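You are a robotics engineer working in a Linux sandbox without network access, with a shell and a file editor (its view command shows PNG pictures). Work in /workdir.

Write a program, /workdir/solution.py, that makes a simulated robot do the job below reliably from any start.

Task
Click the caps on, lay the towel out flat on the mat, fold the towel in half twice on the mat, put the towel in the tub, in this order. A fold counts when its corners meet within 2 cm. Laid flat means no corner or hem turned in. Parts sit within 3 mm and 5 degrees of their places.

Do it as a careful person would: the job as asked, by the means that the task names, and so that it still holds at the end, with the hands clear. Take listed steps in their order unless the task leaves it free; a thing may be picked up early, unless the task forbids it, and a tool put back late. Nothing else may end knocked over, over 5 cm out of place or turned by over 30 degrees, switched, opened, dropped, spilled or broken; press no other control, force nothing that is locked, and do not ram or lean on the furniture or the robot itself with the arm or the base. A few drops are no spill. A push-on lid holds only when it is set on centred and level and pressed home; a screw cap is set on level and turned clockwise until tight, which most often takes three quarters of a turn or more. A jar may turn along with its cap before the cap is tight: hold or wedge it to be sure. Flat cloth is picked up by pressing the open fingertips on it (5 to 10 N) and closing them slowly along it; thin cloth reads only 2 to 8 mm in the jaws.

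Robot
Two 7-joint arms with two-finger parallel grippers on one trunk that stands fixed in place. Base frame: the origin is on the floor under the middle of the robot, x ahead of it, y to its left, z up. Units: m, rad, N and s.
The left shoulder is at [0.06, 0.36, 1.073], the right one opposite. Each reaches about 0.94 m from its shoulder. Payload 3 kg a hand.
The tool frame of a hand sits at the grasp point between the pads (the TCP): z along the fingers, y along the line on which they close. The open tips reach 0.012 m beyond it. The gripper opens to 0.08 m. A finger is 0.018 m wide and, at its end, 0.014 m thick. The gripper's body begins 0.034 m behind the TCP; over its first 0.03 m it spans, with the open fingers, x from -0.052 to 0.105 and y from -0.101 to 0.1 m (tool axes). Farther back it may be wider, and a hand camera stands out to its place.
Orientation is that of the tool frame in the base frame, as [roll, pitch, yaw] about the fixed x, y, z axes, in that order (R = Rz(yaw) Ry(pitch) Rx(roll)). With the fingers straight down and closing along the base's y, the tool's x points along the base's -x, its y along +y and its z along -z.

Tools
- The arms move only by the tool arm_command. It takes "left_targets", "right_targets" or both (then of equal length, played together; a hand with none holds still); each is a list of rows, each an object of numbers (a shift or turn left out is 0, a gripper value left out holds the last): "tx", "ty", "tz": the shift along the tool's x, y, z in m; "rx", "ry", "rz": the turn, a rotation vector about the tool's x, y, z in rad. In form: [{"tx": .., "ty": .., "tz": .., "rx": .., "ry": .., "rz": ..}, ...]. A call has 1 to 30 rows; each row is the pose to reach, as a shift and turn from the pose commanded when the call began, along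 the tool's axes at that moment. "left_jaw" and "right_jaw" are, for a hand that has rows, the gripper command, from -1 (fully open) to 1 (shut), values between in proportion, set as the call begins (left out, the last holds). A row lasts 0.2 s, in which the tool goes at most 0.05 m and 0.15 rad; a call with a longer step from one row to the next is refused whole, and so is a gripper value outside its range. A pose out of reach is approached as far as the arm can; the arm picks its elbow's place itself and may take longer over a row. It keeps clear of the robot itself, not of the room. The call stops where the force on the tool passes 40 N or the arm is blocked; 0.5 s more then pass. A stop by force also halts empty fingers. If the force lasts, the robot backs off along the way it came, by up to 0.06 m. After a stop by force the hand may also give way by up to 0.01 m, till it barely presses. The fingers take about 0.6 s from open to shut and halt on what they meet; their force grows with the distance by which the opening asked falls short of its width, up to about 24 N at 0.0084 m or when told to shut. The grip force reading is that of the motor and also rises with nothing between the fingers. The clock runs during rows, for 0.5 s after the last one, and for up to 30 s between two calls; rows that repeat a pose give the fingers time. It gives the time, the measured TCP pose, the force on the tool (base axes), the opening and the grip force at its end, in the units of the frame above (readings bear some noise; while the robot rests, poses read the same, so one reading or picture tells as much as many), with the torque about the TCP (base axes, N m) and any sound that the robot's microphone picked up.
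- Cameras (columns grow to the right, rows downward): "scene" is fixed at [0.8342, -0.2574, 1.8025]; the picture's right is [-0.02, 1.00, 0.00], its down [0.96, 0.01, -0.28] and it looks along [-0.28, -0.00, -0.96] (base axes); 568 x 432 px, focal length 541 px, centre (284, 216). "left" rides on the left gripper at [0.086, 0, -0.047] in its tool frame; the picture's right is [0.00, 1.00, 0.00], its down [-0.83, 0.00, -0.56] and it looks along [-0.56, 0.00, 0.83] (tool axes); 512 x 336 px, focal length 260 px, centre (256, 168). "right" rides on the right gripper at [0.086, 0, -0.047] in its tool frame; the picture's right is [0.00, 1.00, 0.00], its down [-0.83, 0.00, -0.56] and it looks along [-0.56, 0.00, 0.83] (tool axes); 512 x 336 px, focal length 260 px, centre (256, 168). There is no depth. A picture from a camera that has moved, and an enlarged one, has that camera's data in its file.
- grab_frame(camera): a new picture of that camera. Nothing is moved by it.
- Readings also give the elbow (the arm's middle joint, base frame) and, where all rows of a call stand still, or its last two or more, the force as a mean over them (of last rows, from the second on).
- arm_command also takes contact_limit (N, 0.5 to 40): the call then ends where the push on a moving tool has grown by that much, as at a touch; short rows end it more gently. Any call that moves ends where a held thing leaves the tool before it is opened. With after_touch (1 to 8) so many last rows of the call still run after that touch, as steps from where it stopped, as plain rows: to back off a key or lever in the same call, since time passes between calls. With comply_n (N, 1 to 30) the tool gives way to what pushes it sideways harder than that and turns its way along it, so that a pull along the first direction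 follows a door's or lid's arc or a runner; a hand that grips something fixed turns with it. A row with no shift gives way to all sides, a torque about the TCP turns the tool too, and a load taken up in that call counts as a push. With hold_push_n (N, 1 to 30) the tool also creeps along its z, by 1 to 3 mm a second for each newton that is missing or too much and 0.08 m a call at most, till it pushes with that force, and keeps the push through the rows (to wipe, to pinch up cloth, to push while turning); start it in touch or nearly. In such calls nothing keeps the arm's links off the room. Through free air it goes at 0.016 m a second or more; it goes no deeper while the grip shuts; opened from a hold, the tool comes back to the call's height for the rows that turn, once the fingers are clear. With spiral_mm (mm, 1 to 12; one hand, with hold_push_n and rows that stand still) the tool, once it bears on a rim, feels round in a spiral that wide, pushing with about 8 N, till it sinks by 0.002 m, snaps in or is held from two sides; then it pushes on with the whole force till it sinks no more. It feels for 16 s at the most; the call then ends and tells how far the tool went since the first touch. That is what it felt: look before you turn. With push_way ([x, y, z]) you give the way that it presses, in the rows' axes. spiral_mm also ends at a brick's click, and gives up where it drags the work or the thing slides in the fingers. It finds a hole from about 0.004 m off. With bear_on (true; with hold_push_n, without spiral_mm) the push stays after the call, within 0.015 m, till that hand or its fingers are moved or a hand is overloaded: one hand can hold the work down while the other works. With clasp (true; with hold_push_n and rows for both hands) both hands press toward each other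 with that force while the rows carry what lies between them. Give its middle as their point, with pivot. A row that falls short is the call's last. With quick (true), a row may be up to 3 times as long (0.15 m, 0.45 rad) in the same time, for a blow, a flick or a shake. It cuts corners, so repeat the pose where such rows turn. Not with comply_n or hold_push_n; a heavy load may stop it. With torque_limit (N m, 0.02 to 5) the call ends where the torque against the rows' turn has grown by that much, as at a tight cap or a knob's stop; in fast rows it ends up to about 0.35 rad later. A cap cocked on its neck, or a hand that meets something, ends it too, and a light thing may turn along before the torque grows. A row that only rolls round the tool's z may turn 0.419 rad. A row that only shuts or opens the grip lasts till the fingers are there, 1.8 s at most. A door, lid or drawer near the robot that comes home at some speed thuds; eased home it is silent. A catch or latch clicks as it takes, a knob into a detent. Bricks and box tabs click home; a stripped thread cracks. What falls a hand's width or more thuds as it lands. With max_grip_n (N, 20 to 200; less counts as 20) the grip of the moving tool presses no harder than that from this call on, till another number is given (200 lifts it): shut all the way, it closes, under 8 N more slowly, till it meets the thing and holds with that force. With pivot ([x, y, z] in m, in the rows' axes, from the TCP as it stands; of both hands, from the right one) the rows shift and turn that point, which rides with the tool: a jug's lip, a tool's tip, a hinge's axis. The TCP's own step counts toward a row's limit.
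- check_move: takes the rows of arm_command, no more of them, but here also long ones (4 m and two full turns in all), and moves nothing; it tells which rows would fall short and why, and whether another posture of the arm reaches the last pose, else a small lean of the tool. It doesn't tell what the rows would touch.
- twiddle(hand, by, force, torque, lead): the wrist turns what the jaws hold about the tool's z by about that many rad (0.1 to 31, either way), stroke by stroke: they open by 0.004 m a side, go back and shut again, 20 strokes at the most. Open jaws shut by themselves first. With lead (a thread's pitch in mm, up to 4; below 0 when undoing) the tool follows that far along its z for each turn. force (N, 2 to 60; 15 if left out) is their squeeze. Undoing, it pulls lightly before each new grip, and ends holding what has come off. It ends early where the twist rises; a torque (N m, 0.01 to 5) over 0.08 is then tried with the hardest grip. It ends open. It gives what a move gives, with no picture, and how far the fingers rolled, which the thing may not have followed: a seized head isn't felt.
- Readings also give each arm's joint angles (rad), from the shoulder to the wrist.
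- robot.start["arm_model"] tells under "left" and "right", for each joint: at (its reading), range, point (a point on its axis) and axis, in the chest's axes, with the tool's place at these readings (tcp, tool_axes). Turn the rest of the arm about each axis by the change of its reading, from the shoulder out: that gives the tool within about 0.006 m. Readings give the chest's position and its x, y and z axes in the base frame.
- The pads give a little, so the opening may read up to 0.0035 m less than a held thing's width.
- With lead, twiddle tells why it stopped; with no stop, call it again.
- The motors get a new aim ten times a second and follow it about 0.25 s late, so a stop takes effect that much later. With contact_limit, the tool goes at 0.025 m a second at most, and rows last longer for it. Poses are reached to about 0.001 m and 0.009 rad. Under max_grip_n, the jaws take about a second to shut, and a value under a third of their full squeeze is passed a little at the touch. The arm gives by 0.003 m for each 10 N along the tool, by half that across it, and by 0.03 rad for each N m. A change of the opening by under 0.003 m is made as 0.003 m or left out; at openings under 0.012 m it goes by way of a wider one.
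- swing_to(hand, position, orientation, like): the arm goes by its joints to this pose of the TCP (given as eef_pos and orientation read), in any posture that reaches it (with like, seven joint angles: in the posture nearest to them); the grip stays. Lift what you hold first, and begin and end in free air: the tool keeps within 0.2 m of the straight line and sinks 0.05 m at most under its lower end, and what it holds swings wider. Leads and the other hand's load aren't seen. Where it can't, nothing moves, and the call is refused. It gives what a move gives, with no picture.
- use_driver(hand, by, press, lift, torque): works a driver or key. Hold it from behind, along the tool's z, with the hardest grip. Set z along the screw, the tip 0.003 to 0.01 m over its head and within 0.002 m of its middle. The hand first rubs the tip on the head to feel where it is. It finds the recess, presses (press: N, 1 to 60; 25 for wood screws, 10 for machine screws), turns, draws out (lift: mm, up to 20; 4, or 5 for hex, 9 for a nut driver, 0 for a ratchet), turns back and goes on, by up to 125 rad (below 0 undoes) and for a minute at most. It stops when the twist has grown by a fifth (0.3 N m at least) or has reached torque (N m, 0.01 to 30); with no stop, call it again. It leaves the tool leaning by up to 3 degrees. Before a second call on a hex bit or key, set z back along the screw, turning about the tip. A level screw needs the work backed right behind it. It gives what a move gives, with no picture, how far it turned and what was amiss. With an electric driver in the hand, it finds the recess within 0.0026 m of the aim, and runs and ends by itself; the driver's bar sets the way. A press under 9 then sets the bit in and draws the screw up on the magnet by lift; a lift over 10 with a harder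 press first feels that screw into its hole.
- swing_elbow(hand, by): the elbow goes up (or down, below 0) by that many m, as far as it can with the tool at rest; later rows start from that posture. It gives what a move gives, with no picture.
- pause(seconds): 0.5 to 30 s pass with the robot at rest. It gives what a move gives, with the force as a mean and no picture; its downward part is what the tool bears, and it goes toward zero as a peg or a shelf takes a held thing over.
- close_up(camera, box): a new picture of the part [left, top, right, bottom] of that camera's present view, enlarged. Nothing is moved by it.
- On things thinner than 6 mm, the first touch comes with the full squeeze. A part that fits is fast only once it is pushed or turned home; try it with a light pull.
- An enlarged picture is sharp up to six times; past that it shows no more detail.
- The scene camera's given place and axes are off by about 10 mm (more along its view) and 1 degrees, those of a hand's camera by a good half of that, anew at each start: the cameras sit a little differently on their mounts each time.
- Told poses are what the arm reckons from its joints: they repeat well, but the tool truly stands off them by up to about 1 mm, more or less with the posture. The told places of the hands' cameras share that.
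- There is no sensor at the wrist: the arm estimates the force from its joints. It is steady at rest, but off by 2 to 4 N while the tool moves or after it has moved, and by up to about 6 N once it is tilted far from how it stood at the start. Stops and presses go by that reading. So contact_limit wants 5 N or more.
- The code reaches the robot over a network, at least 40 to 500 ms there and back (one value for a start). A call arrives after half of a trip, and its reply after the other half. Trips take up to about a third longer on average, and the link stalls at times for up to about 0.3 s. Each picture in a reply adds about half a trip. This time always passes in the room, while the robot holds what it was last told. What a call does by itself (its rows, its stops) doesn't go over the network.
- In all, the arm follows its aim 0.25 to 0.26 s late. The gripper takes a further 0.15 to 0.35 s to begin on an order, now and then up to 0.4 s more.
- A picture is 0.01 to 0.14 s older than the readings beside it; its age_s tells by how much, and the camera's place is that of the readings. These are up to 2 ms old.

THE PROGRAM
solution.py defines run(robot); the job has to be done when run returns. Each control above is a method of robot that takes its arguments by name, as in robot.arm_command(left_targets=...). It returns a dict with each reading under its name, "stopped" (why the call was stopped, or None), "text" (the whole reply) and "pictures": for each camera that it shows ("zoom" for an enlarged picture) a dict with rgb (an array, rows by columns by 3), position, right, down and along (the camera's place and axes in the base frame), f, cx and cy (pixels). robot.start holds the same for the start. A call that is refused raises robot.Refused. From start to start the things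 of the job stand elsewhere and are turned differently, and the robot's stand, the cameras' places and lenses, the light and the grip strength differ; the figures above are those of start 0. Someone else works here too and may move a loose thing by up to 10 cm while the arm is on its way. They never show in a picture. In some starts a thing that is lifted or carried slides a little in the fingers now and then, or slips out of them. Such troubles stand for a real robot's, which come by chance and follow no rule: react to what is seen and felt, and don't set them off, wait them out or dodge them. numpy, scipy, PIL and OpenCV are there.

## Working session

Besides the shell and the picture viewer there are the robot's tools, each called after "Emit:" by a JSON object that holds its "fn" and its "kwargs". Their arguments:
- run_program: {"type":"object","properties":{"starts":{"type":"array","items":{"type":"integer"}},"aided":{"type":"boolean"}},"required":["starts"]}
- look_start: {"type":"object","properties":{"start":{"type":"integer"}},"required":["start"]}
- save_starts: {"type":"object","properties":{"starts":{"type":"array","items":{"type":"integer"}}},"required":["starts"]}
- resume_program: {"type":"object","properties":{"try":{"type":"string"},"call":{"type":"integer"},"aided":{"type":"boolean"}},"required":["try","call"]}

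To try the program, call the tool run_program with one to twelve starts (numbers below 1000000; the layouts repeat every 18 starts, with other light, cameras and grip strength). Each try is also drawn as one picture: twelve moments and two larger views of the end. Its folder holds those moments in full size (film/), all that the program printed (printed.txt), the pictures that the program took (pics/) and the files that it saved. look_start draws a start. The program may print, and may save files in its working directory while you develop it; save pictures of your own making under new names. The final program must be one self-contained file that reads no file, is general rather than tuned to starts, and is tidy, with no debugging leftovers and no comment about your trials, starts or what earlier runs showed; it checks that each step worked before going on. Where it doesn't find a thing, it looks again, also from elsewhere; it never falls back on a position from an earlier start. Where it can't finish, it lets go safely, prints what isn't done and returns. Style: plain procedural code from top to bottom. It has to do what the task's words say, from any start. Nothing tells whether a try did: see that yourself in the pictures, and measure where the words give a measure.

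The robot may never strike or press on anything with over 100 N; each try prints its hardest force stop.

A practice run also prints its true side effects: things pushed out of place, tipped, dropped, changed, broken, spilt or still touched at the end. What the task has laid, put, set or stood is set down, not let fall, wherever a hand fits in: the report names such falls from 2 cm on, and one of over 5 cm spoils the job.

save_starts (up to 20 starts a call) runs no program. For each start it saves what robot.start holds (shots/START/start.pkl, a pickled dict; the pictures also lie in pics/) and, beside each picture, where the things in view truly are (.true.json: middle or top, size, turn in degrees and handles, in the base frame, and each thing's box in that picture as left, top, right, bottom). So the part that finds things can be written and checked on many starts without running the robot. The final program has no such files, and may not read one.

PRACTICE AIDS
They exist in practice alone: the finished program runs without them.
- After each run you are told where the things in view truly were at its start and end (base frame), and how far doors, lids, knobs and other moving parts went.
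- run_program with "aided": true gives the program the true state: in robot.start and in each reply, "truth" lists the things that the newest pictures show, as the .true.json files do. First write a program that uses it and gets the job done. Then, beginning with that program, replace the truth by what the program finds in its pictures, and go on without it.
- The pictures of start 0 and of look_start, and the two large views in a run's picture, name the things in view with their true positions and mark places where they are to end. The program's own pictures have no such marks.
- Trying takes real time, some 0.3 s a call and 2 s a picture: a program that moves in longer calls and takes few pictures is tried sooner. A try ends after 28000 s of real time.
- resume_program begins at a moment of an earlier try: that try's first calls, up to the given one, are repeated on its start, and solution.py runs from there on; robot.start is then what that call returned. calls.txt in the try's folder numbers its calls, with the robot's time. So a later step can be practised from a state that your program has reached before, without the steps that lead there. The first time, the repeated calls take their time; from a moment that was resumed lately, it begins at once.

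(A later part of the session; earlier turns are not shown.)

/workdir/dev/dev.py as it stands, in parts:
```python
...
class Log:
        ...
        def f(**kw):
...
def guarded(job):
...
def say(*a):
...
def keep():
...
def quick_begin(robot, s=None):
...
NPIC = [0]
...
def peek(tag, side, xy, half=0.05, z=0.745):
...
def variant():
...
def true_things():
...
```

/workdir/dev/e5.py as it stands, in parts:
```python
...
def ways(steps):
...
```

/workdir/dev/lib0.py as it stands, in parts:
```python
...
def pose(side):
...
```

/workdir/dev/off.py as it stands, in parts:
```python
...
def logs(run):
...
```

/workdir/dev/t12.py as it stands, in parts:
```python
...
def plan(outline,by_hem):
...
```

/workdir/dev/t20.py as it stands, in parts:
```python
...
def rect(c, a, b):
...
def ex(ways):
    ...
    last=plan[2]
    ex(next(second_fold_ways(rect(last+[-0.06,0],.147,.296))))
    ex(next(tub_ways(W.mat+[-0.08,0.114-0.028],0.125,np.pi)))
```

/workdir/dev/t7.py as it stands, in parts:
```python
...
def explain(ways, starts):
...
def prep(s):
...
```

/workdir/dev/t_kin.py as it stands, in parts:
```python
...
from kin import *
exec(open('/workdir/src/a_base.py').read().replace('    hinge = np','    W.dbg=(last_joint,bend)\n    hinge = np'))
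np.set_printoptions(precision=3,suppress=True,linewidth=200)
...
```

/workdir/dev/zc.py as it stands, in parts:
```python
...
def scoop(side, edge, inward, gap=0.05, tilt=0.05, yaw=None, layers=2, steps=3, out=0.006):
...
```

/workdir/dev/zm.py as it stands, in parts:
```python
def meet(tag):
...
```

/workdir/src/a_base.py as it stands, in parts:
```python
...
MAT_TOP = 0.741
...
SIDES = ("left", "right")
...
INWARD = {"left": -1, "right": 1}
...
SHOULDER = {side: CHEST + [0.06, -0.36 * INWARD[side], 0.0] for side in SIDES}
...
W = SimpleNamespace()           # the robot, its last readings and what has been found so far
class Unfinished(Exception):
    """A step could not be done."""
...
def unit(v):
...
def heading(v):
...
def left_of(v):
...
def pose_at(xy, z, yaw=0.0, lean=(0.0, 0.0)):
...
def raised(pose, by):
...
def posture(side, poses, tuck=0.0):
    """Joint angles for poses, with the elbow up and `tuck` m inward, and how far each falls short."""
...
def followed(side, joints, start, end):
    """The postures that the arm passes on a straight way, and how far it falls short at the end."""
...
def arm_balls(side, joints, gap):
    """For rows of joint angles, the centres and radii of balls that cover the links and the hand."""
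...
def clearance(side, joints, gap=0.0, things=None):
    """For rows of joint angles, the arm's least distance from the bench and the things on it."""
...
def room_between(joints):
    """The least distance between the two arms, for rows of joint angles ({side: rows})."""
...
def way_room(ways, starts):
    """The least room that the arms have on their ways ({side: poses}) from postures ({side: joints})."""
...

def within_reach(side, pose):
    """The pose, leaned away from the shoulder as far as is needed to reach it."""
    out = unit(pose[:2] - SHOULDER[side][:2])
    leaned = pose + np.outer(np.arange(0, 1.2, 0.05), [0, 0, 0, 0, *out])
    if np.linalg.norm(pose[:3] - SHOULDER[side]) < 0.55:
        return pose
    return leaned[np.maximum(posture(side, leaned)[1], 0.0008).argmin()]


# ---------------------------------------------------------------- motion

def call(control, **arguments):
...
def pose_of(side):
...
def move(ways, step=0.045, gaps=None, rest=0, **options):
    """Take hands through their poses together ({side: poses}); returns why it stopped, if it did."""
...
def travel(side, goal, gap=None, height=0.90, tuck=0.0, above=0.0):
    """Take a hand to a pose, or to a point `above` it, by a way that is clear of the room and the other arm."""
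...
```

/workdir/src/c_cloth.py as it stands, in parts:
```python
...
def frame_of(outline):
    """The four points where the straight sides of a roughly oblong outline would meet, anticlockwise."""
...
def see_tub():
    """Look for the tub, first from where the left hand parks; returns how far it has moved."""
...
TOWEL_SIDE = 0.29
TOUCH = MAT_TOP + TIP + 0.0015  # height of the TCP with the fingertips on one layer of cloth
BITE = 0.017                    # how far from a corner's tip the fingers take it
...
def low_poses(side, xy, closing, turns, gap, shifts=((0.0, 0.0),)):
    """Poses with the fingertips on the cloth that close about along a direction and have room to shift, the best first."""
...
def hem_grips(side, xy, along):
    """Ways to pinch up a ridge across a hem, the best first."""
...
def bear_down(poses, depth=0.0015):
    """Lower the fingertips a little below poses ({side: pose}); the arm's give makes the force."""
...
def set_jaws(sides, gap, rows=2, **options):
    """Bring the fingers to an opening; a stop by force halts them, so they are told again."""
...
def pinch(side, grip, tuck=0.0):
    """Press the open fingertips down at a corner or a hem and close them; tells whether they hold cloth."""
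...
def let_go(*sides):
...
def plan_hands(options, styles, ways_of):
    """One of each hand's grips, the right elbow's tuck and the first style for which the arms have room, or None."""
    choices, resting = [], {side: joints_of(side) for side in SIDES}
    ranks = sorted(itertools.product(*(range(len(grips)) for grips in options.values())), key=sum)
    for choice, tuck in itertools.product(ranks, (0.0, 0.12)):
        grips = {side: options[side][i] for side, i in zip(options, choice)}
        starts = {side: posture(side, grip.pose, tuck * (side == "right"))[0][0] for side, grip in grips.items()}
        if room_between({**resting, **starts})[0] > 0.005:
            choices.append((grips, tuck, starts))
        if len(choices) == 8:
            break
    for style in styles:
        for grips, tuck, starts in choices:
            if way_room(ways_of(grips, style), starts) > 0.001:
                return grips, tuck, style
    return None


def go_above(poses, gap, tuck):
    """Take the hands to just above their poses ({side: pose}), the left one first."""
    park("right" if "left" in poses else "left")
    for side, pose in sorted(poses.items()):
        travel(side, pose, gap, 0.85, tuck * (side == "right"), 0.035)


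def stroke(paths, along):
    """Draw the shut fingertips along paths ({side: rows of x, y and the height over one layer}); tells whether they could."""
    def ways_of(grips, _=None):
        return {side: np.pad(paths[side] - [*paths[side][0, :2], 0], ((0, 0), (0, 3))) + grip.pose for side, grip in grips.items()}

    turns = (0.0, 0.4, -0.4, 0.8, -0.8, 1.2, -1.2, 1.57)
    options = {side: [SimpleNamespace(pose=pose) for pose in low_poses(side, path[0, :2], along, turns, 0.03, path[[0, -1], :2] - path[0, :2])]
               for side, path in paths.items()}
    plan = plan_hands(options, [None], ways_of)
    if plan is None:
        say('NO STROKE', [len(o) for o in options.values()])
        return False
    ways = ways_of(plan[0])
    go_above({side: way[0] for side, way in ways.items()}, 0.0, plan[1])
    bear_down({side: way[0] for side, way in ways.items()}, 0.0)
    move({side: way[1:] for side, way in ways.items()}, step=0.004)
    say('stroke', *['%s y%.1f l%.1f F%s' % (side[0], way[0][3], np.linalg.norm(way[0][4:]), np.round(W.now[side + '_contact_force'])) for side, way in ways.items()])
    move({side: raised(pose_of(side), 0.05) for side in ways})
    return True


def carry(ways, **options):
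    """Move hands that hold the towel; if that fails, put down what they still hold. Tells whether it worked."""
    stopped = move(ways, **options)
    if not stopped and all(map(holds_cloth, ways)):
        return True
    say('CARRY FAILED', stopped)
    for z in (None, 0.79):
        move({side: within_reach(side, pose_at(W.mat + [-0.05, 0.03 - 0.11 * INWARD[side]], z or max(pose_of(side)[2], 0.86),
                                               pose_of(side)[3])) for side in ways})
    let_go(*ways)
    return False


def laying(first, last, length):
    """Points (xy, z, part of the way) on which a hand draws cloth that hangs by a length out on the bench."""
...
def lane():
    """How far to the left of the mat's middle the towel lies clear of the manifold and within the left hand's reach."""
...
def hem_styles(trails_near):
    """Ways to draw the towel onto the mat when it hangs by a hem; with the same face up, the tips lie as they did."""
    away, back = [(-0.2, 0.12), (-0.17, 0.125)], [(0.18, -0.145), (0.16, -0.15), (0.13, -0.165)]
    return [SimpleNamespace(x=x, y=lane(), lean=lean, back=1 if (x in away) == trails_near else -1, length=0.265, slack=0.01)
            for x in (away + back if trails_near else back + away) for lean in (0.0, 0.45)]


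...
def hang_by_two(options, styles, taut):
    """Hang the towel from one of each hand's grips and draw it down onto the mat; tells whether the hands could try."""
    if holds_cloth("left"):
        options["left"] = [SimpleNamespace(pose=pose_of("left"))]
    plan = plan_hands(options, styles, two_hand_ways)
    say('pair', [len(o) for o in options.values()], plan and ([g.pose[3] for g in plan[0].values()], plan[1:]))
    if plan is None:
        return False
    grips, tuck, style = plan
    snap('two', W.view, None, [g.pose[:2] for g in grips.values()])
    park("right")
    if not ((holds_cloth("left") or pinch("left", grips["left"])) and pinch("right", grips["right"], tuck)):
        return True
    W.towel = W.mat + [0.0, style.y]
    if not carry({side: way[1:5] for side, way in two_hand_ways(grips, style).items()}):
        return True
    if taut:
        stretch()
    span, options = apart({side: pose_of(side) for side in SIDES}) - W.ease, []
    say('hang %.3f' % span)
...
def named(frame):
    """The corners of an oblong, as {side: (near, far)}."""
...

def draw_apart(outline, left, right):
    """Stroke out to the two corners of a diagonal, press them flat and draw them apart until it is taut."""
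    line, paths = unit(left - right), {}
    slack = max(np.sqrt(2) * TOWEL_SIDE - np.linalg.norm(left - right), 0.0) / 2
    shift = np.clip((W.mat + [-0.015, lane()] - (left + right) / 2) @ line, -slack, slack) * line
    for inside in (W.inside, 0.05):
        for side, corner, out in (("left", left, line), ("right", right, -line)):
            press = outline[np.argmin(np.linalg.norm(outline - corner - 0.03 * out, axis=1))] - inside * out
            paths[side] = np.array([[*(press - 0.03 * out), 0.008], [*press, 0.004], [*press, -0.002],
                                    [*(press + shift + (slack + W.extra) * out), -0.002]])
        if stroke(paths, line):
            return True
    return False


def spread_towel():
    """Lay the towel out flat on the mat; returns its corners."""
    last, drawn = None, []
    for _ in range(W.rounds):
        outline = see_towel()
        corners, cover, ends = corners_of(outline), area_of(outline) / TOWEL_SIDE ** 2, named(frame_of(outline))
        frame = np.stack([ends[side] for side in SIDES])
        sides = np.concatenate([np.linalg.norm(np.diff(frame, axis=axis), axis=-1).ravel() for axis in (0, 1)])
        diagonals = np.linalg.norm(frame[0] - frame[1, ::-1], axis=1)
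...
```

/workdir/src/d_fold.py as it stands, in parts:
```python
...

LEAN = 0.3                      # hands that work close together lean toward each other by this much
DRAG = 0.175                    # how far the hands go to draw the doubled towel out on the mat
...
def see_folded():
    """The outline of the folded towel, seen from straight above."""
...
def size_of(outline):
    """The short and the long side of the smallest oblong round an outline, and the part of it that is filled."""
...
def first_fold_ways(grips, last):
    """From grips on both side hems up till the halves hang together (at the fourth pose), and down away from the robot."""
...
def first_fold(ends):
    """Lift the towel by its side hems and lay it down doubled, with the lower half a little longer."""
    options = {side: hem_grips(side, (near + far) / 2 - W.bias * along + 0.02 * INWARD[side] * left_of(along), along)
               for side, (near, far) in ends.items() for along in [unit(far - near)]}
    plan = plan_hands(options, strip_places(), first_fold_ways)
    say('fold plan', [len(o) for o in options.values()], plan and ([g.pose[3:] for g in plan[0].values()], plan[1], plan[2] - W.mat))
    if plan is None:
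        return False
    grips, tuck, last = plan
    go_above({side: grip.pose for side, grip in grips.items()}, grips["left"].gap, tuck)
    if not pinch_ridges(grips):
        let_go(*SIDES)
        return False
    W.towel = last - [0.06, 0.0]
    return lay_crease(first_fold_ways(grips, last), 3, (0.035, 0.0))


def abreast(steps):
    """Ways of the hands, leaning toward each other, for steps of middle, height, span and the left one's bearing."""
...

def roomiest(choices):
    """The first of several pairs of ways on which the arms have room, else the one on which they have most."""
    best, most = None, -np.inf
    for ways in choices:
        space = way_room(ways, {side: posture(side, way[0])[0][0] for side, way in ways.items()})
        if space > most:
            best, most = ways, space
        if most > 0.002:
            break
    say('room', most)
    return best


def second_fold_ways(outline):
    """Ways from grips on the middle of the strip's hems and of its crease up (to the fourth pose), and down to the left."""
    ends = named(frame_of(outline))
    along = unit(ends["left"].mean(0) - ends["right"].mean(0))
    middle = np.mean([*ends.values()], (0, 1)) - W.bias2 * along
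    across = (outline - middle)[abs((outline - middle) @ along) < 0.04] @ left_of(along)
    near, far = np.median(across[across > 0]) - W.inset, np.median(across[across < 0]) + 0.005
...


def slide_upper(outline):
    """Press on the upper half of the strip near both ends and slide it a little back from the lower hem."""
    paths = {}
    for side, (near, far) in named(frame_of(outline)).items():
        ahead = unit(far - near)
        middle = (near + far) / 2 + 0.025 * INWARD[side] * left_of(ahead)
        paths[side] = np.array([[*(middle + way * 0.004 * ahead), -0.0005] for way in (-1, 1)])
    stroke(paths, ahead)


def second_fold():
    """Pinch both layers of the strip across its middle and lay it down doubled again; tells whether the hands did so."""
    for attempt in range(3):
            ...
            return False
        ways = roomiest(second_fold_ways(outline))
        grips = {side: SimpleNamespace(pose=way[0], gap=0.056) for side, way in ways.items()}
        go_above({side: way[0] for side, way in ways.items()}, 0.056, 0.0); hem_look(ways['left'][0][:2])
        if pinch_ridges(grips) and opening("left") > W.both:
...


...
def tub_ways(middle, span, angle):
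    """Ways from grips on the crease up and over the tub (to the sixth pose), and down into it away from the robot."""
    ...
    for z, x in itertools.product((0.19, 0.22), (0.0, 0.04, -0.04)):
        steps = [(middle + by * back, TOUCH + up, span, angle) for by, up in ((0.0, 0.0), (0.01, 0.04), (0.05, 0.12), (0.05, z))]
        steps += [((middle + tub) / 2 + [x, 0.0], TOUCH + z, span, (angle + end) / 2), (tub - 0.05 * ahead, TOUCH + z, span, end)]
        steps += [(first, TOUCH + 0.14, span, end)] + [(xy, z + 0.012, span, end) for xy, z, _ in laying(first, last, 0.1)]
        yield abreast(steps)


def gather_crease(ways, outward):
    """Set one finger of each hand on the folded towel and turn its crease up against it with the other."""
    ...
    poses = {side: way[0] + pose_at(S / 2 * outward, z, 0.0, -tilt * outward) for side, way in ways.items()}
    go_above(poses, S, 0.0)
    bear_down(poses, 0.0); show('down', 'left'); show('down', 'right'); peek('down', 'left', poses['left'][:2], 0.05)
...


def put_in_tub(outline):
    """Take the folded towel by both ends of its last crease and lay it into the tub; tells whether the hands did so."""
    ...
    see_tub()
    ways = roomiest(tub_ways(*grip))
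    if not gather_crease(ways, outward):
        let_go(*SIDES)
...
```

```bash
cd /workdir && cat > dev/t21.py <<'EOF'
exec(open("/workdir/dev/t20.py").read().split("for s in [int")[0])
def closest(joints):
    (a, ar), (b, br) = (arm_balls(side, np.atleast_2d(joints[side]), 0.05) for side in SIDES)
    d=(np.linalg.norm(a[:, :, None] - b[:, None], axis=-1) - ar[:, None] - br)
    return [(int(k),int(1000*d[k].min()),*map(int,np.unravel_index(d[k].argmin(),d[k].shape))) for k in range(0,len(d),6)]
def paths_of(ways, tucks=(0,0)):
    paths={}
    for (side, way),t in zip(ways.items(),tucks):
        path = [posture(side,way[0],t)[0]]
        for start, end in zip(way, way[1:]):
            leg, miss = followed(side, path[-1][-1], start, end)
            path.append(leg[np.linspace(0, len(leg) - 1, 7, dtype=int)[1:]])
        paths[side] = np.vstack(path)
    return paths
if __name__=='__main__':
  for s in (0,4,7,17):
    prep(s); print('==',s)
    for LEAN in (0.3,0.38):
        w=next(tub_ways(W.mat+[-0.08,0.114-0.028],0.125,np.pi))
        print(LEAN,closest(paths_of(w)))
    LEAN=0.3
    print('fold2',closest(paths_of(next(second_fold_ways(rect(W.mat+[-0.08,0],.147,.296))))))
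  prep(8)
  ends=named(frame_of(rect(W.mat+[-0.015,lane()],.293,.293)))
  options = {side: hem_grips(side, (near + far) / 2 - W.bias * along + 0.02 * INWARD[side] * left_of(along), along) for side, (near, far) in ends.items() for along in [unit(far - near)]}
  print(options)
  for a in options['left']:
    for b in options['right']:
        g={'left':a,'right':b}; explain(first_fold_ways(g,W.mat+[0.0,0]),{s:posture(s,g[s].pose)[0][0] for s in SIDES})
EOF
python3 dev/t21.py
```

```text
== 0
0.3 [(0, 21, 1, 4), (6, 15, 1, 4), (12, 3, 1, 4), (18, -12, 1, 4), (24, 23, 0, 3), (30, 10, 3, 3), (36, -2, 3, 3), (42, -9, 3, 3), (48, -17, 3, 3), (54, -23, 3, 3), (60, -27, 3, 3), (66, -26, 3, 3)]
0.38 [(0, 52, 1, 4), (6, 46, 1, 4), (12, 30, 1, 5), (18, 5, 1, 5), (24, 56, 0, 3), (30, 20, 3, 3), (36, 4, 3, 3), (42, -1, 3, 3), (48, -7, 3, 3), (54, -12, 3, 3), (60, -14, 3, 3), (66, -13, 3, 3)]
fold2 [(0, 43, 1, 4), (6, 32, 1, 4), (12, 17, 1, 4), (18, 0, 1, 5), (24, 5, 1, 5), (30, 22, 1, 4), (36, 26, 1, 4), (42, 28, 1, 4), (48, 27, 1, 4)]
== 4
0.3 [(0, 35, 0, 2), (6, 35, 0, 2), (12, 35, 0, 2), (18, 20, 1, 5), (24, 16, 0, 3), (30, 30, 3, 3), (36, 10, 3, 3), (42, -2, 3, 3), (48, -23, 3, 3), (54, -36, 3, 3), (60, -42, 3, 3), (66, -43, 3, 3)]
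0.38 [(0, 61, 54, 52), (6, 61, 54, 52), (12, 61, 54, 52), (18, 32, 1, 5), (24, 51, 0, 3), (30, 35, 3, 3), (36, 8, 3, 3), (42, -5, 3, 3), (48, -21, 3, 3), (54, -31, 3, 3), (60, -35, 3, 3), (66, -35, 3, 3)]
fold2 [(0, 53, 0, 2), (6, 50, 0, 2), (12, 50, 0, 2), (18, 73, 1, 5), (24, 74, 52, 52), (30, 54, 0, 2), (36, 50, 0, 2), (42, 50, 0, 2), (48, 50, 0, 2)]
== 7
0.3 [(0, 15, 1, 4), (6, 9, 1, 4), (12, -2, 1, 4), (18, -18, 1, 4), (24, 27, 0, 3), (30, 13, 3, 3), (36, 2, 3, 3), (42, -3, 3, 3), (48, -11, 3, 3), (54, -17, 3, 3), (60, -20, 3, 3), (66, -20, 3, 3)]
0.38 [(0, 46, 1, 4), (6, 41, 1, 4), (12, 29, 1, 4), (18, 12, 1, 5), (24, 58, 0, 3), (30, 26, 3, 3), (36, 13, 3, 3), (42, 7, 3, 3), (48, 1, 3, 3), (54, -2, 3, 3), (60, -5, 3, 3), (66, -4, 3, 3)]
fold2 [(0, 36, 1, 4), (6, 25, 1, 4), (12, 10, 1, 4), (18, 2, 1, 5), (24, 7, 1, 5), (30, 15, 1, 4), (36, 20, 1, 4), (42, 23, 1, 4), (48, 22, 1, 4)]
== 17
0.3 [(0, 9, 1, 4), (6, 4, 1, 4), (12, -7, 1, 4), (18, -22, 1, 4), (24, 32, 0, 3), (30, 18, 3, 3), (36, 9, 3, 3), (42, 5, 3, 3), (48, -1, 3, 3), (54, -4, 3, 3), (60, -6, 3, 3), (66, -7, 3, 3)]
0.38 [(0, 40, 1, 4), (6, 36, 1, 4), (12, 24, 1, 4), (18, 10, 1, 4), (24, 61, 54, 52), (30, 33, 3, 3), (36, 24, 3, 3), (42, 20, 3, 3), (48, 15, 3, 3), (54, 12, 3, 3), (60, 11, 3, 3), (66, 10, 3, 3)]
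fold2 [(0, 30, 1, 4), (6, 19, 1, 4), (12, 4, 1, 4), (18, 5, 1, 4), (24, 8, 1, 4), (30, 9, 1, 4), (36, 14, 1, 4), (42, 18, 1, 4), (48, 17, 1, 4)]
{'left': [namespace(pose=array([ 0.4675, -0.1789,  0.755 , -1.5708,  0.    ,  0.1   ]), gap=0.056, corner=None)], 'right': [namespace(pose=array([ 0.4675, -0.4311,  0.755 ,  1.5708, -0.    , -0.1   ]), gap=0.056, corner=None), namespace(pose=array([ 0.4675, -0.4315,  0.7545, -1.5708,  0.    , -0.    ]), gap=0.056, corner=None)]}
    left  [(0.008, 'tub', 56, 48)]
    right [0.0, 0.0, 0.036, 0.008, 0.0, 0.0, 0.0, 0.0] [(-0.007, 'wall', 7, 48), (0.008, 'manifold', 56, 48)]
    between 0.041 12
    left  [(0.008, 'tub', 56, 48)]
    right [0.0, 0.0, 0.052, 0.034, 0.0, 0.0, 0.0, 0.0] []
    between 0.035 14
```

```bash
cd /workdir && python3 - <<'EOF'
import re
p='src/a_base.py'; s=open(p).read()
old=s[s.index('def within_reach'):s.index('# ---------------------------------------------------------------- motion')]
new='''def within_reach(side, pose):
    """The pose, leaned away from the shoulder or toward it as far as is needed to reach it."""
    distance = np.linalg.norm(pose[:3] - SHOULDER[side])
    if 0.37 < distance < 0.55:
        return pose
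    out = unit(pose[:2] - SHOULDER[side][:2]) * (1.2 if distance > 0.5 else -0.5)
    leaned = pose + np.outer(np.linspace(0, 1, 25), [0, 0, 0, 0, *out])
    return leaned[np.maximum(posture(side, leaned)[1], 0.0008).argmin()]


'''
open(p,'w').write(s.replace(old,new))
EOF
cat > dev/t22.py <<'EOF'
exec(open("/workdir/dev/t21.py").read().rsplit("if __"+"name__",1)[0])
prep(10)
for e in logs('060_start10')[30:43]:
    r=e['r']
    if 'left_joint angles' in r: print(e['n'], closest({s:np.array(r[s+'_joint angles']) for s in SIDES}), np.array(r['left_eef_pos'])[:2]-W.mat, np.array(r['right_eef_pos'])[:2]-W.mat, r['left_contact_force'], r['right_contact_force'], r['left_elbow'], r['right_elbow'])
for s in (0,4,17):
    prep(s); print('==',s)
    for LEAN in (0.3,0.38):
      for t in ((0,0),(-0.1,0),(0,-0.1),(-0.1,-0.1),(0.1,-0.1)):
        w=next(tub_ways(W.mat+[-0.08,0.114-0.028],0.125,np.pi)); P=paths_of(w,t)
        print(LEAN,t,[c[1] for c in closest(P)],[int(1000*clearance(k,P[k],0.03).min()) for k in SIDES])
EOF
python3 dev/t22.py; python3 dev/t20.py 4 5 6 8 15 | grep -A1 "==" 
```

```text
30 [(0, 20, 1, 4)] [-0.1446  0.0947] [-0.0189  0.0962] [-0.4, 0.5, 3.8] [-0.1, -0.9, 8.4] [0.217, 0.1061, 1.2061] [0.3249, -0.2921, 1.2509]
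32 [(0, 19, 1, 4)] [-0.1446  0.0882] [-0.0189  0.0895] [-1.7, 5.7, 3.7] [0.1, 3.3, 5.4] [0.218, 0.1053, 1.2008] [0.325, -0.295, 1.2521]
33 [(0, 20, 1, 4)] [-0.1449  0.0783] [-0.0187  0.0789] [-0.7, 2.5, 2.2] [-1.2, 0.6, 9.6] [0.2189, 0.1018, 1.196] [0.3259, -0.298, 1.252]
34 [(0, 21, 1, 4)] [-0.1446  0.071 ] [-0.0184  0.0726] [0.3, 4.4, 5.5] [0.0, 3.6, 7.1] [0.218, 0.1, 1.1909] [0.326, -0.301, 1.2541]
35 [(0, 20, 1, 4)] [-0.1446  0.071 ] [-0.0184  0.0726] [1.3, 3.0, 3.8] [-0.1, 3.5, 7.0] [0.2181, 0.0989, 1.1909] [0.326, -0.301, 1.2541]
37 [(0, 10, 3, 3)] [-0.1486  0.3804] [-0.1491  0.2553] [-2.6, -1.2, -1.2] [-0.5, 0.7, 1.6] [0.146, 0.313, 1.385] [0.152, -0.3031, 1.381]
39 [(0, -12, 3, 3)] [-0.0471  0.3818] [-0.047   0.2566] [-2.2, -1.3, -1.4] [-1.4, 1.6, 1.8] [0.307, 0.2939, 1.277] [0.293, -0.251, 1.273]
41 [(0, -12, 3, 3)] [-0.0471  0.3819] [-0.0469  0.2565] [-1.9, -0.9, -2.2] [-0.8, 1.0, 1.4] [0.307, 0.2939, 1.277] [0.2929, -0.2511, 1.2741]
42 [(0, 0, 3, 3)] [-0.047   0.3821] [-0.0469  0.2564] [-1.2, -0.9, -2.3] [1.0, 0.5, 0.4] [0.2609, 0.3049, 1.325] [0.2509, -0.2682, 1.3211]
== 0
0.3 (0, 0) [21, 15, 3, -12, 23, 10, -2, -9, -17, -23, -27, -26] [7, 7]
0.3 (-0.1, 0) [21, 15, 3, -12, 23, 48, 40, 39, 38, 36, 34, 33] [7, 7]
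0.3 (0, -0.1) [18, 12, -4, -19, 35, 25, 21, 20, 19, 16, 13, 12] [7, 7]
0.3 (-0.1, -0.1) [18, 12, -4, -19, 35, 52, 52, 52, 52, 52, 52, 52] [7, 7]
0.3 (0.1, -0.1) [18, 12, -4, -19, 35, 26, 19, 17, 13, 11, 9, 8] [7, 7]
0.38 (0, 0) [52, 46, 30, 5, 56, 20, 4, -1, -7, -12, -14, -13] [6, 6]
0.38 (-0.1, 0) [45, 46, 30, 5, 56, 61, 61, 61, 61, 61, 61, 61] [4, 6]
0.38 (0, -0.1) [49, 43, 27, 13, 61, 35, 29, 28, 28, 26, 24, 24] [6, 6]
0.38 (-0.1, -0.1) [44, 43, 27, 13, 61, 61, 61, 61, 61, 61, 61, 61] [4, 6]
0.38 (0.1, -0.1) [49, 43, 27, 13, 61, 36, 28, 26, 26, 25, 24, 23] [6, 6]
== 4
0.3 (0, 0) [35, 35, 35, 20, 16, 30, 10, -2, -23, -36, -42, -43] [7, 7]
0.3 (-0.1, 0) [14, 17, 30, 20, 16, 52, 52, 52, 42, 31, 26, 27] [0, 7]
0.3 (0, -0.1) [25, 30, 35, 21, 16, 16, 2, -6, -22, -15, -20, -21] [7, 7]
0.3 (-0.1, -0.1) [6, 9, 25, 21, 16, 51, 43, 38, 45, 52, 52, 52] [0, 7]
0.3 (0.1, -0.1) [25, 30, 35, 21, 16, 30, 0, -18, -44, -32, -36, -36] [7, 7]
0.38 (0, 0) [61, 61, 61, 32, 51, 35, 8, -5, -21, -31, -35, -35] [6, 6]
0.38 (-0.1, 0) [41, 45, 59, 32, 51, 61, 61, 61, 61, 54, 52, 53] [-12, 6]
0.38 (0, -0.1) [54, 57, 61, 32, 52, 26, 5, -6, -21, -30, -35, -34] [6, 6]
0.38 (-0.1, -0.1) [33, 37, 53, 32, 52, 61, 61, 61, 61, 61, 61, 61] [-12, 6]
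0.38 (0.1, -0.1) [61, 61, 61, 32, 52, 39, 3, -13, -33, -39, -41, -40] [6, 6]
== 17
0.3 (0, 0) [9, 4, -7, -22, 32, 18, 9, 5, -1, -4, -6, -7] [7, 7]
0.3 (-0.1, 0) [9, 4, -7, -22, 32, 14, 8, 5, 1, 0, -2, -2] [7, 7]
0.3 (0, -0.1) [16, 16, 2, -10, 50, 43, 42, 41, 33, 28, 26, 27] [7, 7]
0.3 (-0.1, -0.1) [16, 16, 2, -10, 50, 39, 41, 41, 40, 39, 37, 36] [7, 7]
0.3 (0.1, -0.1) [16, 16, 2, -10, 50, 50, 43, 38, 23, 19, 18, 18] [7, 7]
0.38 (0, 0) [40, 36, 24, 10, 61, 33, 24, 20, 15, 12, 11, 10] [6, 6]
0.38 (-0.1, 0) [33, 36, 24, 10, 61, 31, 23, 20, 15, 12, 10, 11] [6, 6]
0.38 (0, -0.1) [52, 47, 33, 20, 61, 61, 60, 60, 57, 55, 53, 51] [6, 6]
0.38 (-0.1, -0.1) [38, 45, 33, 20, 61, 59, 60, 60, 57, 55, 52, 52] [6, 6]
0.38 (0.1, -0.1) [52, 47, 33, 20, 61, 61, 60, 60, 54, 52, 52, 52] [6, 6]
== 4 [ 0.49  -0.405] lane 0.0
   fold1 (0.0, array([-0.02,  0.  ])) 0.2
--
== 5 [ 0.54  -0.255] lane 0.0
   fold1 (0.0, array([-0.02,  0.  ])) 0.2
--
== 6 [ 0.49  -0.405] lane 0.0
   fold1 (0.0, array([-0.02,  0.  ])) 0.2
--
== 8 [ 0.49  -0.305] lane 0.0
   fold1 (0.0, array([-0.02,  0.  ])) 0.2
--
== 15 [ 0.54  -0.355] lane 0.0
   fold1 (0.0, array([-0.02,  0.  ])) 0.2
```

```bash
cd /workdir && python3 - <<'EOF'
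p='src/c_cloth.py'; s=open(p).read()
s=s.replace('''    """One of each hand's grips, the right elbow's tuck and the first style for which the arms have room, or None."""''','''    """One of each hand's grips, the elbows' tucks and the first style for which the arms have room, or None."""''')
s=s.replace('''    for choice, tuck in itertools.product(ranks, (0.0, 0.12)):
        grips = {side: options[side][i] for side, i in zip(options, choice)}
        starts = {side: posture(side, grip.pose, tuck * (side == "right"))[0][0] for side, grip in grips.items()}
        if room_between({**resting, **starts})[0] > 0.005:
            choices.append((grips, tuck, starts))''','''    for choice, tucks in itertools.product(ranks, ({"left": 0.0, "right": 0.0}, {"left": 0.0, "right": 0.12})):
        grips = {side: options[side][i] for side, i in zip(options, choice)}
        starts = {side: posture(side, grip.pose, tucks[side])[0][0] for side, grip in grips.items()}
        if room_between({**resting, **starts})[0] > 0.005:
            choices.append((grips, tucks, starts))''')
s=s.replace('''        for grips, tuck, starts in choices:
            if way_room(ways_of(grips, style), starts) > 0.001:
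                return grips, tuck, style''','''        for grips, tucks, starts in choices:
            if way_room(ways_of(grips, style), starts) > 0.001:
                return grips, tucks, style''')
s=s.replace('''def go_above(poses, gap, tuck):''','''def go_above(poses, gap, tucks):''').replace('''travel(side, pose, gap, 0.85, tuck * (side == "right"), 0.035)''','''travel(side, pose, gap, 0.85, tucks[side], 0.035)''')
s=s.replace('''    grips, tuck, style = plan
''','''    grips, tucks, style = plan
''').replace('''pinch("right", grips["right"], tuck)):''','''pinch("right", grips["right"], tucks["right"])):''')
s=s.replace('''([g.pose[3] for g in plan[0].values()], plan[1:]))''','''([g.pose[3] for g in plan[0].values()], plan[1]['right'], plan[2]))''')
open(p,'w').write(s)
p='src/d_fold.py'; s=open(p).read()
s=s.replace('LEAN = 0.3    ','LEAN = 0.34   ')
s=s.replace('''    grips, tuck, last = plan
    go_above({side: grip.pose for side, grip in grips.items()}, grips["left"].gap, tuck)''','''    grips, tucks, last = plan
    go_above({side: grip.pose for side, grip in grips.items()}, grips["left"].gap, tucks)''').replace("plan[1], plan[2] - W.mat","plan[1]['right'], plan[2] - W.mat")
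old=s[s.index('def roomiest'):s.index('def second_fold_ways')]
s=s.replace(old,'''def roomiest(choices):
    """The first of several pairs of ways on which the arms have room, or else the roomiest, and the elbows' tucks for it."""
    tried = []
    for ways in choices:
        for tucks in ((-0.06, -0.06), (0.0, 0.0), (0.0, -0.1), (-0.1, 0.0)):
            tucks = dict(zip(SIDES, tucks))
            tried.append((way_room(ways, {side: posture(side, ways[side][0], tucks[side])[0][0] for side in SIDES}), ways, tucks))
            if tried[-1][0] > 0.002:
                say('room', len(tried), tried[-1][0])
                return ways, tucks
    say('NO ROOM', max(t[0] for t in tried))
    return max(tried, key=lambda choice: choice[0])[1:]


''')
s=s.replace('''        ways = roomiest(second_fold_ways(outline))''','''        ways, tucks = roomiest(second_fold_ways(outline))''').replace("for side, way in ways.items()}, 0.056, 0.0)","for side, way in ways.items()}, 0.056, tucks)")
s=s.replace('''    ways = roomiest(tub_ways(*grip))
    if not gather_crease(ways, outward):''','''    ways, tucks = roomiest(tub_ways(*grip))
    if not gather_crease(ways, tucks, outward):''').replace('def gather_crease(ways, outward)','def gather_crease(ways, tucks, outward)').replace('go_above(poses, S, 0.0)','go_above(poses, S, tucks)')
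old=s[s.index('        steps = [(middle + by * back'):s.index('        steps += [(first, TOUCH + 0.14')]
s=s.replace(old,'''        steps = [(middle + by * back, TOUCH + up, span, angle) for by, up in ((0.0, 0.0), (0.01, 0.04), (0.05, 0.12))]
        steps += [(xy, TOUCH + z, span, angle + part * (end - angle))
                  for xy, part in ((middle + 0.04 * back, 0.15), ((middle + tub) / 2 + [x, 0.0], 0.55), (tub - 0.05 * ahead, 1.0))]
''')
open(p,'w').write(s)
p='dev/t20.py'; s=open(p).read()
s=s.replace('ex(next(second_fold_ways(rect(last+[-0.06,0],.147,.296))))','roomiest(second_fold_ways(rect(last+[-0.06,0],.147,.296)))').replace('ex(next(tub_ways(W.mat+[-0.08,0.114-0.028],0.125,np.pi)))','roomiest(tub_ways(W.mat+[-0.08,0.114-0.028],0.125,np.pi)); print(round(time.time()-t0,1))')
open(p,'w').write(s)
EOF
python3 dev/t20.py 0 1 2 3 4 5 6 7 8 9 10 11 12 13 14 15 16 17 | tr '\n' ' ' | sed 's/==/\n/g; s/  */ /g'
```

```text
 0 [ 0.64 -0.255] lane 0.001 fold1 ({'left': 0.0, 'right': 0.0}, array([-0.02, 0. ])) 0.3 room 1 0.00901564575032908 room 1 0.006666869557995926 0.8 
 1 [ 0.54 -0.155] lane 0.0 fold1 ({'left': 0.0, 'right': 0.0}, array([-0.02, 0. ])) 0.3 room 1 0.012 room 1 0.007245219134837758 0.7 
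 2 [ 0.54 -0.155] lane 0.033 fold1 ({'left': 0.0, 'right': 0.0}, array([-0.02 , 0.031])) 0.3 room 1 0.012 room 1 0.0072448609789243345 0.7 
 3 [ 0.54 -0.155] lane 0.0 fold1 ({'left': 0.0, 'right': 0.0}, array([-0.02, 0. ])) 0.3 room 1 0.012 room 1 0.00724509129674091 0.7 
 4 [ 0.49 -0.405] lane 0.0 fold1 ({'left': 0.0, 'right': 0.0}, array([-0.02, 0. ])) 0.2 room 1 0.012 room 5 0.007245288012330585 1.2 
 5 [ 0.54 -0.255] lane 0.0 fold1 ({'left': 0.0, 'right': 0.0}, array([-0.02, 0. ])) 0.2 room 1 0.012 room 1 0.0021091370764876327 0.6 
 6 [ 0.49 -0.405] lane 0.0 fold1 ({'left': 0.0, 'right': 0.0}, array([-0.02, 0. ])) 0.2 room 1 0.012 room 5 0.007245220897065056 1.3 
 7 [ 0.64 -0.205] lane 0.0 fold1 ({'left': 0.0, 'right': 0.0}, array([-0.02, 0. ])) 0.3 room 1 0.012 room 1 0.00724520161133361 0.8 
 8 [ 0.49 -0.305] lane 0.0 fold1 ({'left': 0.0, 'right': 0.0}, array([-0.02, 0. ])) 0.2 room 1 0.012 NO ROOM -0.0036146864262544265 4.6 
 9 [ 0.59 -0.205] lane 0.0 fold1 ({'left': 0.0, 'right': 0.0}, array([-0.02, 0. ])) 0.3 room 1 0.012 room 1 0.007245258913039928 0.8 
 10 [ 0.64 -0.305] lane 0.03 fold1 ({'left': 0.0, 'right': 0.0}, array([-0.02, 0. ])) 0.3 room 1 0.012 room 1 0.0022581472878728456 0.8 
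 11 [ 0.59 -0.205] lane 0.0 fold1 ({'left': 0.0, 'right': 0.0}, array([-0.02, 0. ])) 0.3 room 1 0.012 room 1 0.007245208404399435 0.8 
 12 [ 0.64 -0.255] lane 0.014 fold1 ({'left': 0.0, 'right': 0.0}, array([-0.02 , 0.016])) 0.3 room 1 0.008918403792477422 room 1 0.006548021778649583 0.9 
 13 [ 0.54 -0.155] lane 0.023 fold1 ({'left': 0.0, 'right': 0.0}, array([-0.02, 0. ])) 0.3 room 1 0.012 room 1 0.007245252653154356 0.8 
 14 [ 0.59 -0.205] lane 0.0 fold1 ({'left': 0.0, 'right': 0.0}, array([-0.02, 0. ])) 0.3 room 1 0.012 room 1 0.007245162358318189 0.8 
 15 [ 0.54 -0.355] lane 0.0 fold1 ({'left': 0.0, 'right': 0.0}, array([-0.02, 0. ])) 0.2 room 1 0.012 NO ROOM -0.00021349193089909013 4.9 
 16 [ 0.54 -0.155] lane 0.0 fold1 ({'left': 0.0, 'right': 0.0}, array([-0.02, 0. ])) 0.3 room 1 0.012 room 1 0.0072451885251784125 0.7 
 17 [ 0.64 -0.155] lane 0.0 fold1 ({'left': 0.0, 'right': 0.0}, array([-0.02, 0. ])) 0.3 room 1 0.012 room 1 0.0072450998033343535 0.8 
```

```bash
cd /workdir && python3 - <<'EOF'
p='src/c_cloth.py'; s=open(p).read()
old=s[s.index('def stroke('):s.index('def carry(')]
s=s.replace(old,'''def stroke(spots, shifts, closing, depth, gaps=(0.0, 0.0)):
    """Press the fingertips on spots ({side: xy}), spread them to a second opening and shift them; tells whether they could."""
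    def ways_of(grips, _):
        return {side: [grip.pose, grip.pose + pose_at(shifts[side], 0.0)] for side, grip in grips.items()}

    turns = (0.0, 0.2, -0.2, 0.4, -0.4) if gaps[1] else (0.0, 0.4, -0.4, 0.8, -0.8, 1.2, -1.2, 1.57)
    options = {side: [SimpleNamespace(pose=pose) for pose in low_poses(side, xy, closing, turns, max(gaps[1], 0.02), [(0, 0), shifts[side]])]
               for side, xy in spots.items()}
    plan = plan_hands(options, [None], ways_of)
    if plan is None:
        say('NO STROKE', [len(o) for o in options.values()])
        return False
    poses = {side: grip.pose for side, grip in plan[0].items()}
    go_above(poses, gaps[0], plan[1])
    bear_down(poses, depth)
    if gaps[1]:
        set_jaws(poses, gaps[1], max_grip_n=20)
    move({side: pose_of(side) + pose_at(shifts[side], 0.0) for side in poses}, step=0.004)
    say('stroke', *['%s y%.1f l%.1f s%d F%s' % (side[0], pose[3], np.linalg.norm(pose[4:]), 1000 * np.linalg.norm(shifts[side]), np.round(W.now[side + '_contact_force'])) for side, pose in poses.items()])
    move({side: raised(pose_of(side), 0.05) for side in poses})
    return True


''')
old=s[s.index('def draw_apart('):s.index('def spread_towel(')]
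s=s.replace(old,'''def draw_apart(outline, left, right):
    """Flatten the two corners of a diagonal between spreading fingertips and draw them apart until it is taut."""
    line = unit(left - right)
    slack = max(DIAGONAL - np.linalg.norm(left - right), 0.0) / 2 + W.extra
    centring = np.clip((W.mat + [-0.01, lane()] - (left + right) / 2) @ line, -slack, slack)
    tips = {side: outline[np.argmin(np.linalg.norm(outline - corner + 0.03 * INWARD[side] * line, axis=1))]
            for side, corner in zip(SIDES, (left, right))}
    shifts = {side: (centring - INWARD[side] * slack) * line for side in SIDES}
    return any(stroke({side: tips[side] + inside * INWARD[side] * line for side in SIDES}, shifts, left_of(line), W.depth, gaps)
               for inside, gaps in ((0.036, (0.016, 0.04)), (0.05, (0.016, 0.04)), (0.055, (0.0, 0.0))))


''')
s=s.replace('''TOUCH = MAT_TOP''','''DIAGONAL = 0.415
TOUCH = MAT_TOP''')
s=s.replace('[(0.18, -0.145), (0.16, -0.15), (0.13, -0.165)]','[(0.18, -0.138), (0.16, -0.15), (0.13, -0.165)]')
open(p,'w').write(s)
p='src/d_fold.py'; s=open(p).read()
old=s[s.index('def slide_upper'):s.index('def second_fold()')]
s=s.replace(old,'''def slide_upper(outline):
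    """Press on the upper half of the strip near both ends and slide it a little back from the lower hem."""
    ends = named(frame_of(outline))
    ahead = unit(ends["left"][1] - ends["left"][0])
    spots = {side: end.mean(0) + 0.025 * INWARD[side] * left_of(ahead) for side, end in ends.items()}
    stroke(spots, dict.fromkeys(SIDES, 0.008 * ahead), ahead, 0.0005)


''')
open(p,'w').write(s)
EOF
cat > dev/w3.py <<'EOF'
def hem_look(xy):
    v = peek('hem', 'left', xy, 0.04); pickle.dump(v, open('hem%d.pkl' % NPIC[0], 'wb'))
def packet(tag):
    outline = see_folded(); peek(tag, 'right', W.towel, 0.1); say(tag, size_of(outline)); meet(tag)
    pickle.dump(outline, open('%s%d.pkl' % (tag, NPIC[0]), 'wb'))
    return outline
def practice(outline):
    near, far = named(frame_of(outline))["left"]
    outward = left_of(unit(far - near))
    middle, span, angle = (near + far) / 2 - (W.scoop[0] - 0.006) * outward, np.linalg.norm(far - near) - 0.022, heading(outward) + np.pi / 2
    last = W.mat + [-0.08, 0.09]; first = last - [0, 0.122]
    steps = [(middle - by * outward, TOUCH + up, span, angle) for by, up in ((0.0, 0.0), (0.01, 0.04), (0.05, 0.12))]
    steps += [(first, TOUCH + 0.16, span, np.pi), (first, TOUCH + 0.137, span, np.pi)] + [(xy, z + 0.009, span, np.pi) for xy, z, _ in laying(first, last, 0.1)]
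    ways, tucks = roomiest([abreast(steps)])
    if not gather_crease(ways, tucks, outward): return let_go(*SIDES)
    carry({side: way[1:4] for side, way in ways.items()}, step=0.025, rest=2); carry({side: way[4:] for side, way in ways.items()}, step=0.015)
    set_jaws(SIDES, 0.03, max_grip_n=200)
    move({side: raised(pose_of(side), 0.06) for side in SIDES}, step=0.02)
SCOOPS = [(0.034, 0.15, 0.003, 0), (0.034, 0.15, 0.003, 2), (0.028, 0.2, 0.003, 0), (0.042, 0.15, 0.003, 3), (0.034, 0.08, 0.001, 3), (0.034, 0.25, 0.005, 0)]
def job():
    see_tub()
    ends = spread_towel(); keep()
    if not first_fold(ends): raise Unfinished('fold 1')
    if not second_fold(): raise Unfinished('fold 2')
    outline = packet('FOLD2'); keep()
    W.scoop = SCOOPS[W.v % 6]; say('scoop', W.scoop)
    practice(outline); outline = packet('AGAIN')
    W.scoop = SCOOPS[(W.v + 1 + W.v // 6 * 2) % 6]; say('scoop', W.scoop)
    if not put_in_tub(outline): raise Unfinished('tub')
    packet('TUB')
def params(v):
    W.v = v; W.rounds = 10; W.extra = 0.002; W.depth = (0.0015, 0.0005)[v % 2]; W.ease = 0.002; W.bias = 0.0075; W.bias2 = 0.005; W.inset = 0.002
    W.wide = 0.165; W.both = 0.0029; W.tip = 0.02; W.tubfirst = 0.07; W.tublast = 0.052
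def run(robot):
    v = variant()
    quick_begin(robot); true_things()
    W.towel = W.mat + [0.12, 0.33]; params(v)
    say('v', v, 'depth', W.depth)
    guarded(job)
EOF
cat > dev/t23.py <<'EOF'
exec(open("/workdir/dev/t21.py").read().rsplit("if __"+"name__",1)[0])
for s in (8,15):
    prep(s)
    w=next(tub_ways(W.mat+[-0.08,0.114-0.028],0.125,np.pi))
    for t in ((-0.06,-0.06),(0,-0.1),(-0.1,0),(-0.1,-0.1)): print(t); explain(w,{k:posture(k,w[k][0],u)[0][0] for k,u in zip(SIDES,t)})
for s in (0,2,4,8,10,13,17):
    prep(s); c=W.mat+[-0.01,lane()]; o=rect(c,.285,.285); ends=named(frame_of(o)); f=np.stack([ends[k] for k in SIDES]); W.extra=.002; W.depth=.001
    go_above=lambda P,g,t: print('   ',[p[3:].round(2) for p in P.values()],g); bear_down=set_jaws=move=lambda *a,**k:None
    W.now.update({k+'_contact_force':[0,0,0] for k in SIDES}); say=lambda *a: print(*a) if a[0]!='stroke' else 0
    print(s,[draw_apart(o,f[0,k],f[1,1-k]) for k in (0,1)])
EOF
python3 dev/t23.py
```

```text
(-0.06, -0.06)
    left  [(0.007, 'tub', 64, 66)]
    right  [(0.007, 'tub', 61, 66)]
    between -0.026 54
(0, -0.1)
    left  [(0.007, 'tub', 64, 66)]
    right  [(0.007, 'tub', 61, 66)]
    between -0.014 44
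(-0.1, 0)
    left  [(0.007, 'tub', 64, 66)]
    right  [(0.007, 'tub', 61, 66)]
    between -0.059 61
(-0.1, -0.1)
    left  [(0.007, 'tub', 64, 66)]
    right  [(0.007, 'tub', 61, 66)]
    between -0.024 43
(-0.06, -0.06)
    left  [(0.007, 'tub', 64, 66)]
    right  [(0.007, 'tub', 61, 66)]
    between -0.011 43
(0, -0.1)
    left  [(0.007, 'tub', 64, 66)]
    right  [(0.007, 'tub', 61, 66)]
    between -0.019 44
(-0.1, 0)
    left  [(-0.0, 'cthings', 2, 58), (0.007, 'tub', 64, 66)]
    right  [(0.007, 'tub', 61, 66)]
    between 0.011 20
(-0.1, -0.1)
    left  [(-0.0, 'cthings', 2, 58), (0.007, 'tub', 64, 66)]
    right  [(0.007, 'tub', 61, 66)]
    between 0.011 19
    [array([-0.79,  0.  , -0.  ]), array([-0.79,  0.  , -0.  ])] 0.016
NO STROKE [0, 10]
NO STROKE [0, 10]
    [array([-0.01,  0.4 , -0.01]), array([0.79, 0.  , 0.  ])] 0.0
0 [True, True]
    [array([-0.99, -0.11,  0.17]), array([ 2.36, -0.  ,  0.  ])] 0.016
    [array([-2.36, -0.  , -0.  ]), array([ 1.19, -0.15, -0.37])] 0.016
2 [True, True]
    [array([-0.79,  0.  , -0.  ]), array([-0.79,  0.  , -0.  ])] 0.016
NO STROKE [0, 10]
NO STROKE [0, 10]
    [array([-1.56,  0.01, -0.4 ]), array([0.79, 0.  , 0.  ])] 0.0
4 [True, True]
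    [array([-0.79,  0.  , -0.  ]), array([-0.79,  0.  , -0.  ])] 0.016
    [array([-2.36, -0.  , -0.  ]), array([0.79, 0.  , 0.  ])] 0.016
8 [True, True]
    [array([-0.79, -0.28,  0.28]), array([-0.79, -0.14,  0.14])] 0.016
NO STROKE [0, 10]
NO STROKE [0, 10]
    [array([-3.16,  0.6 , -0.01]), array([0.79, 0.  , 0.  ])] 0.0
10 [True, True]
    [array([-0.79, -0.14,  0.14]), array([ 2.16,  0.06, -0.08])] 0.016
    [array([-2.36, -0.  , -0.  ]), array([0.79, 0.  , 0.  ])] 0.016
13 [True, True]
    [array([-0.79,  0.  , -0.  ]), array([ 2.36, -0.  ,  0.  ])] 0.016
    [array([-2.36,  0.07,  0.07]), array([0.79, 0.  , 0.  ])] 0.016
17 [True, True]
```

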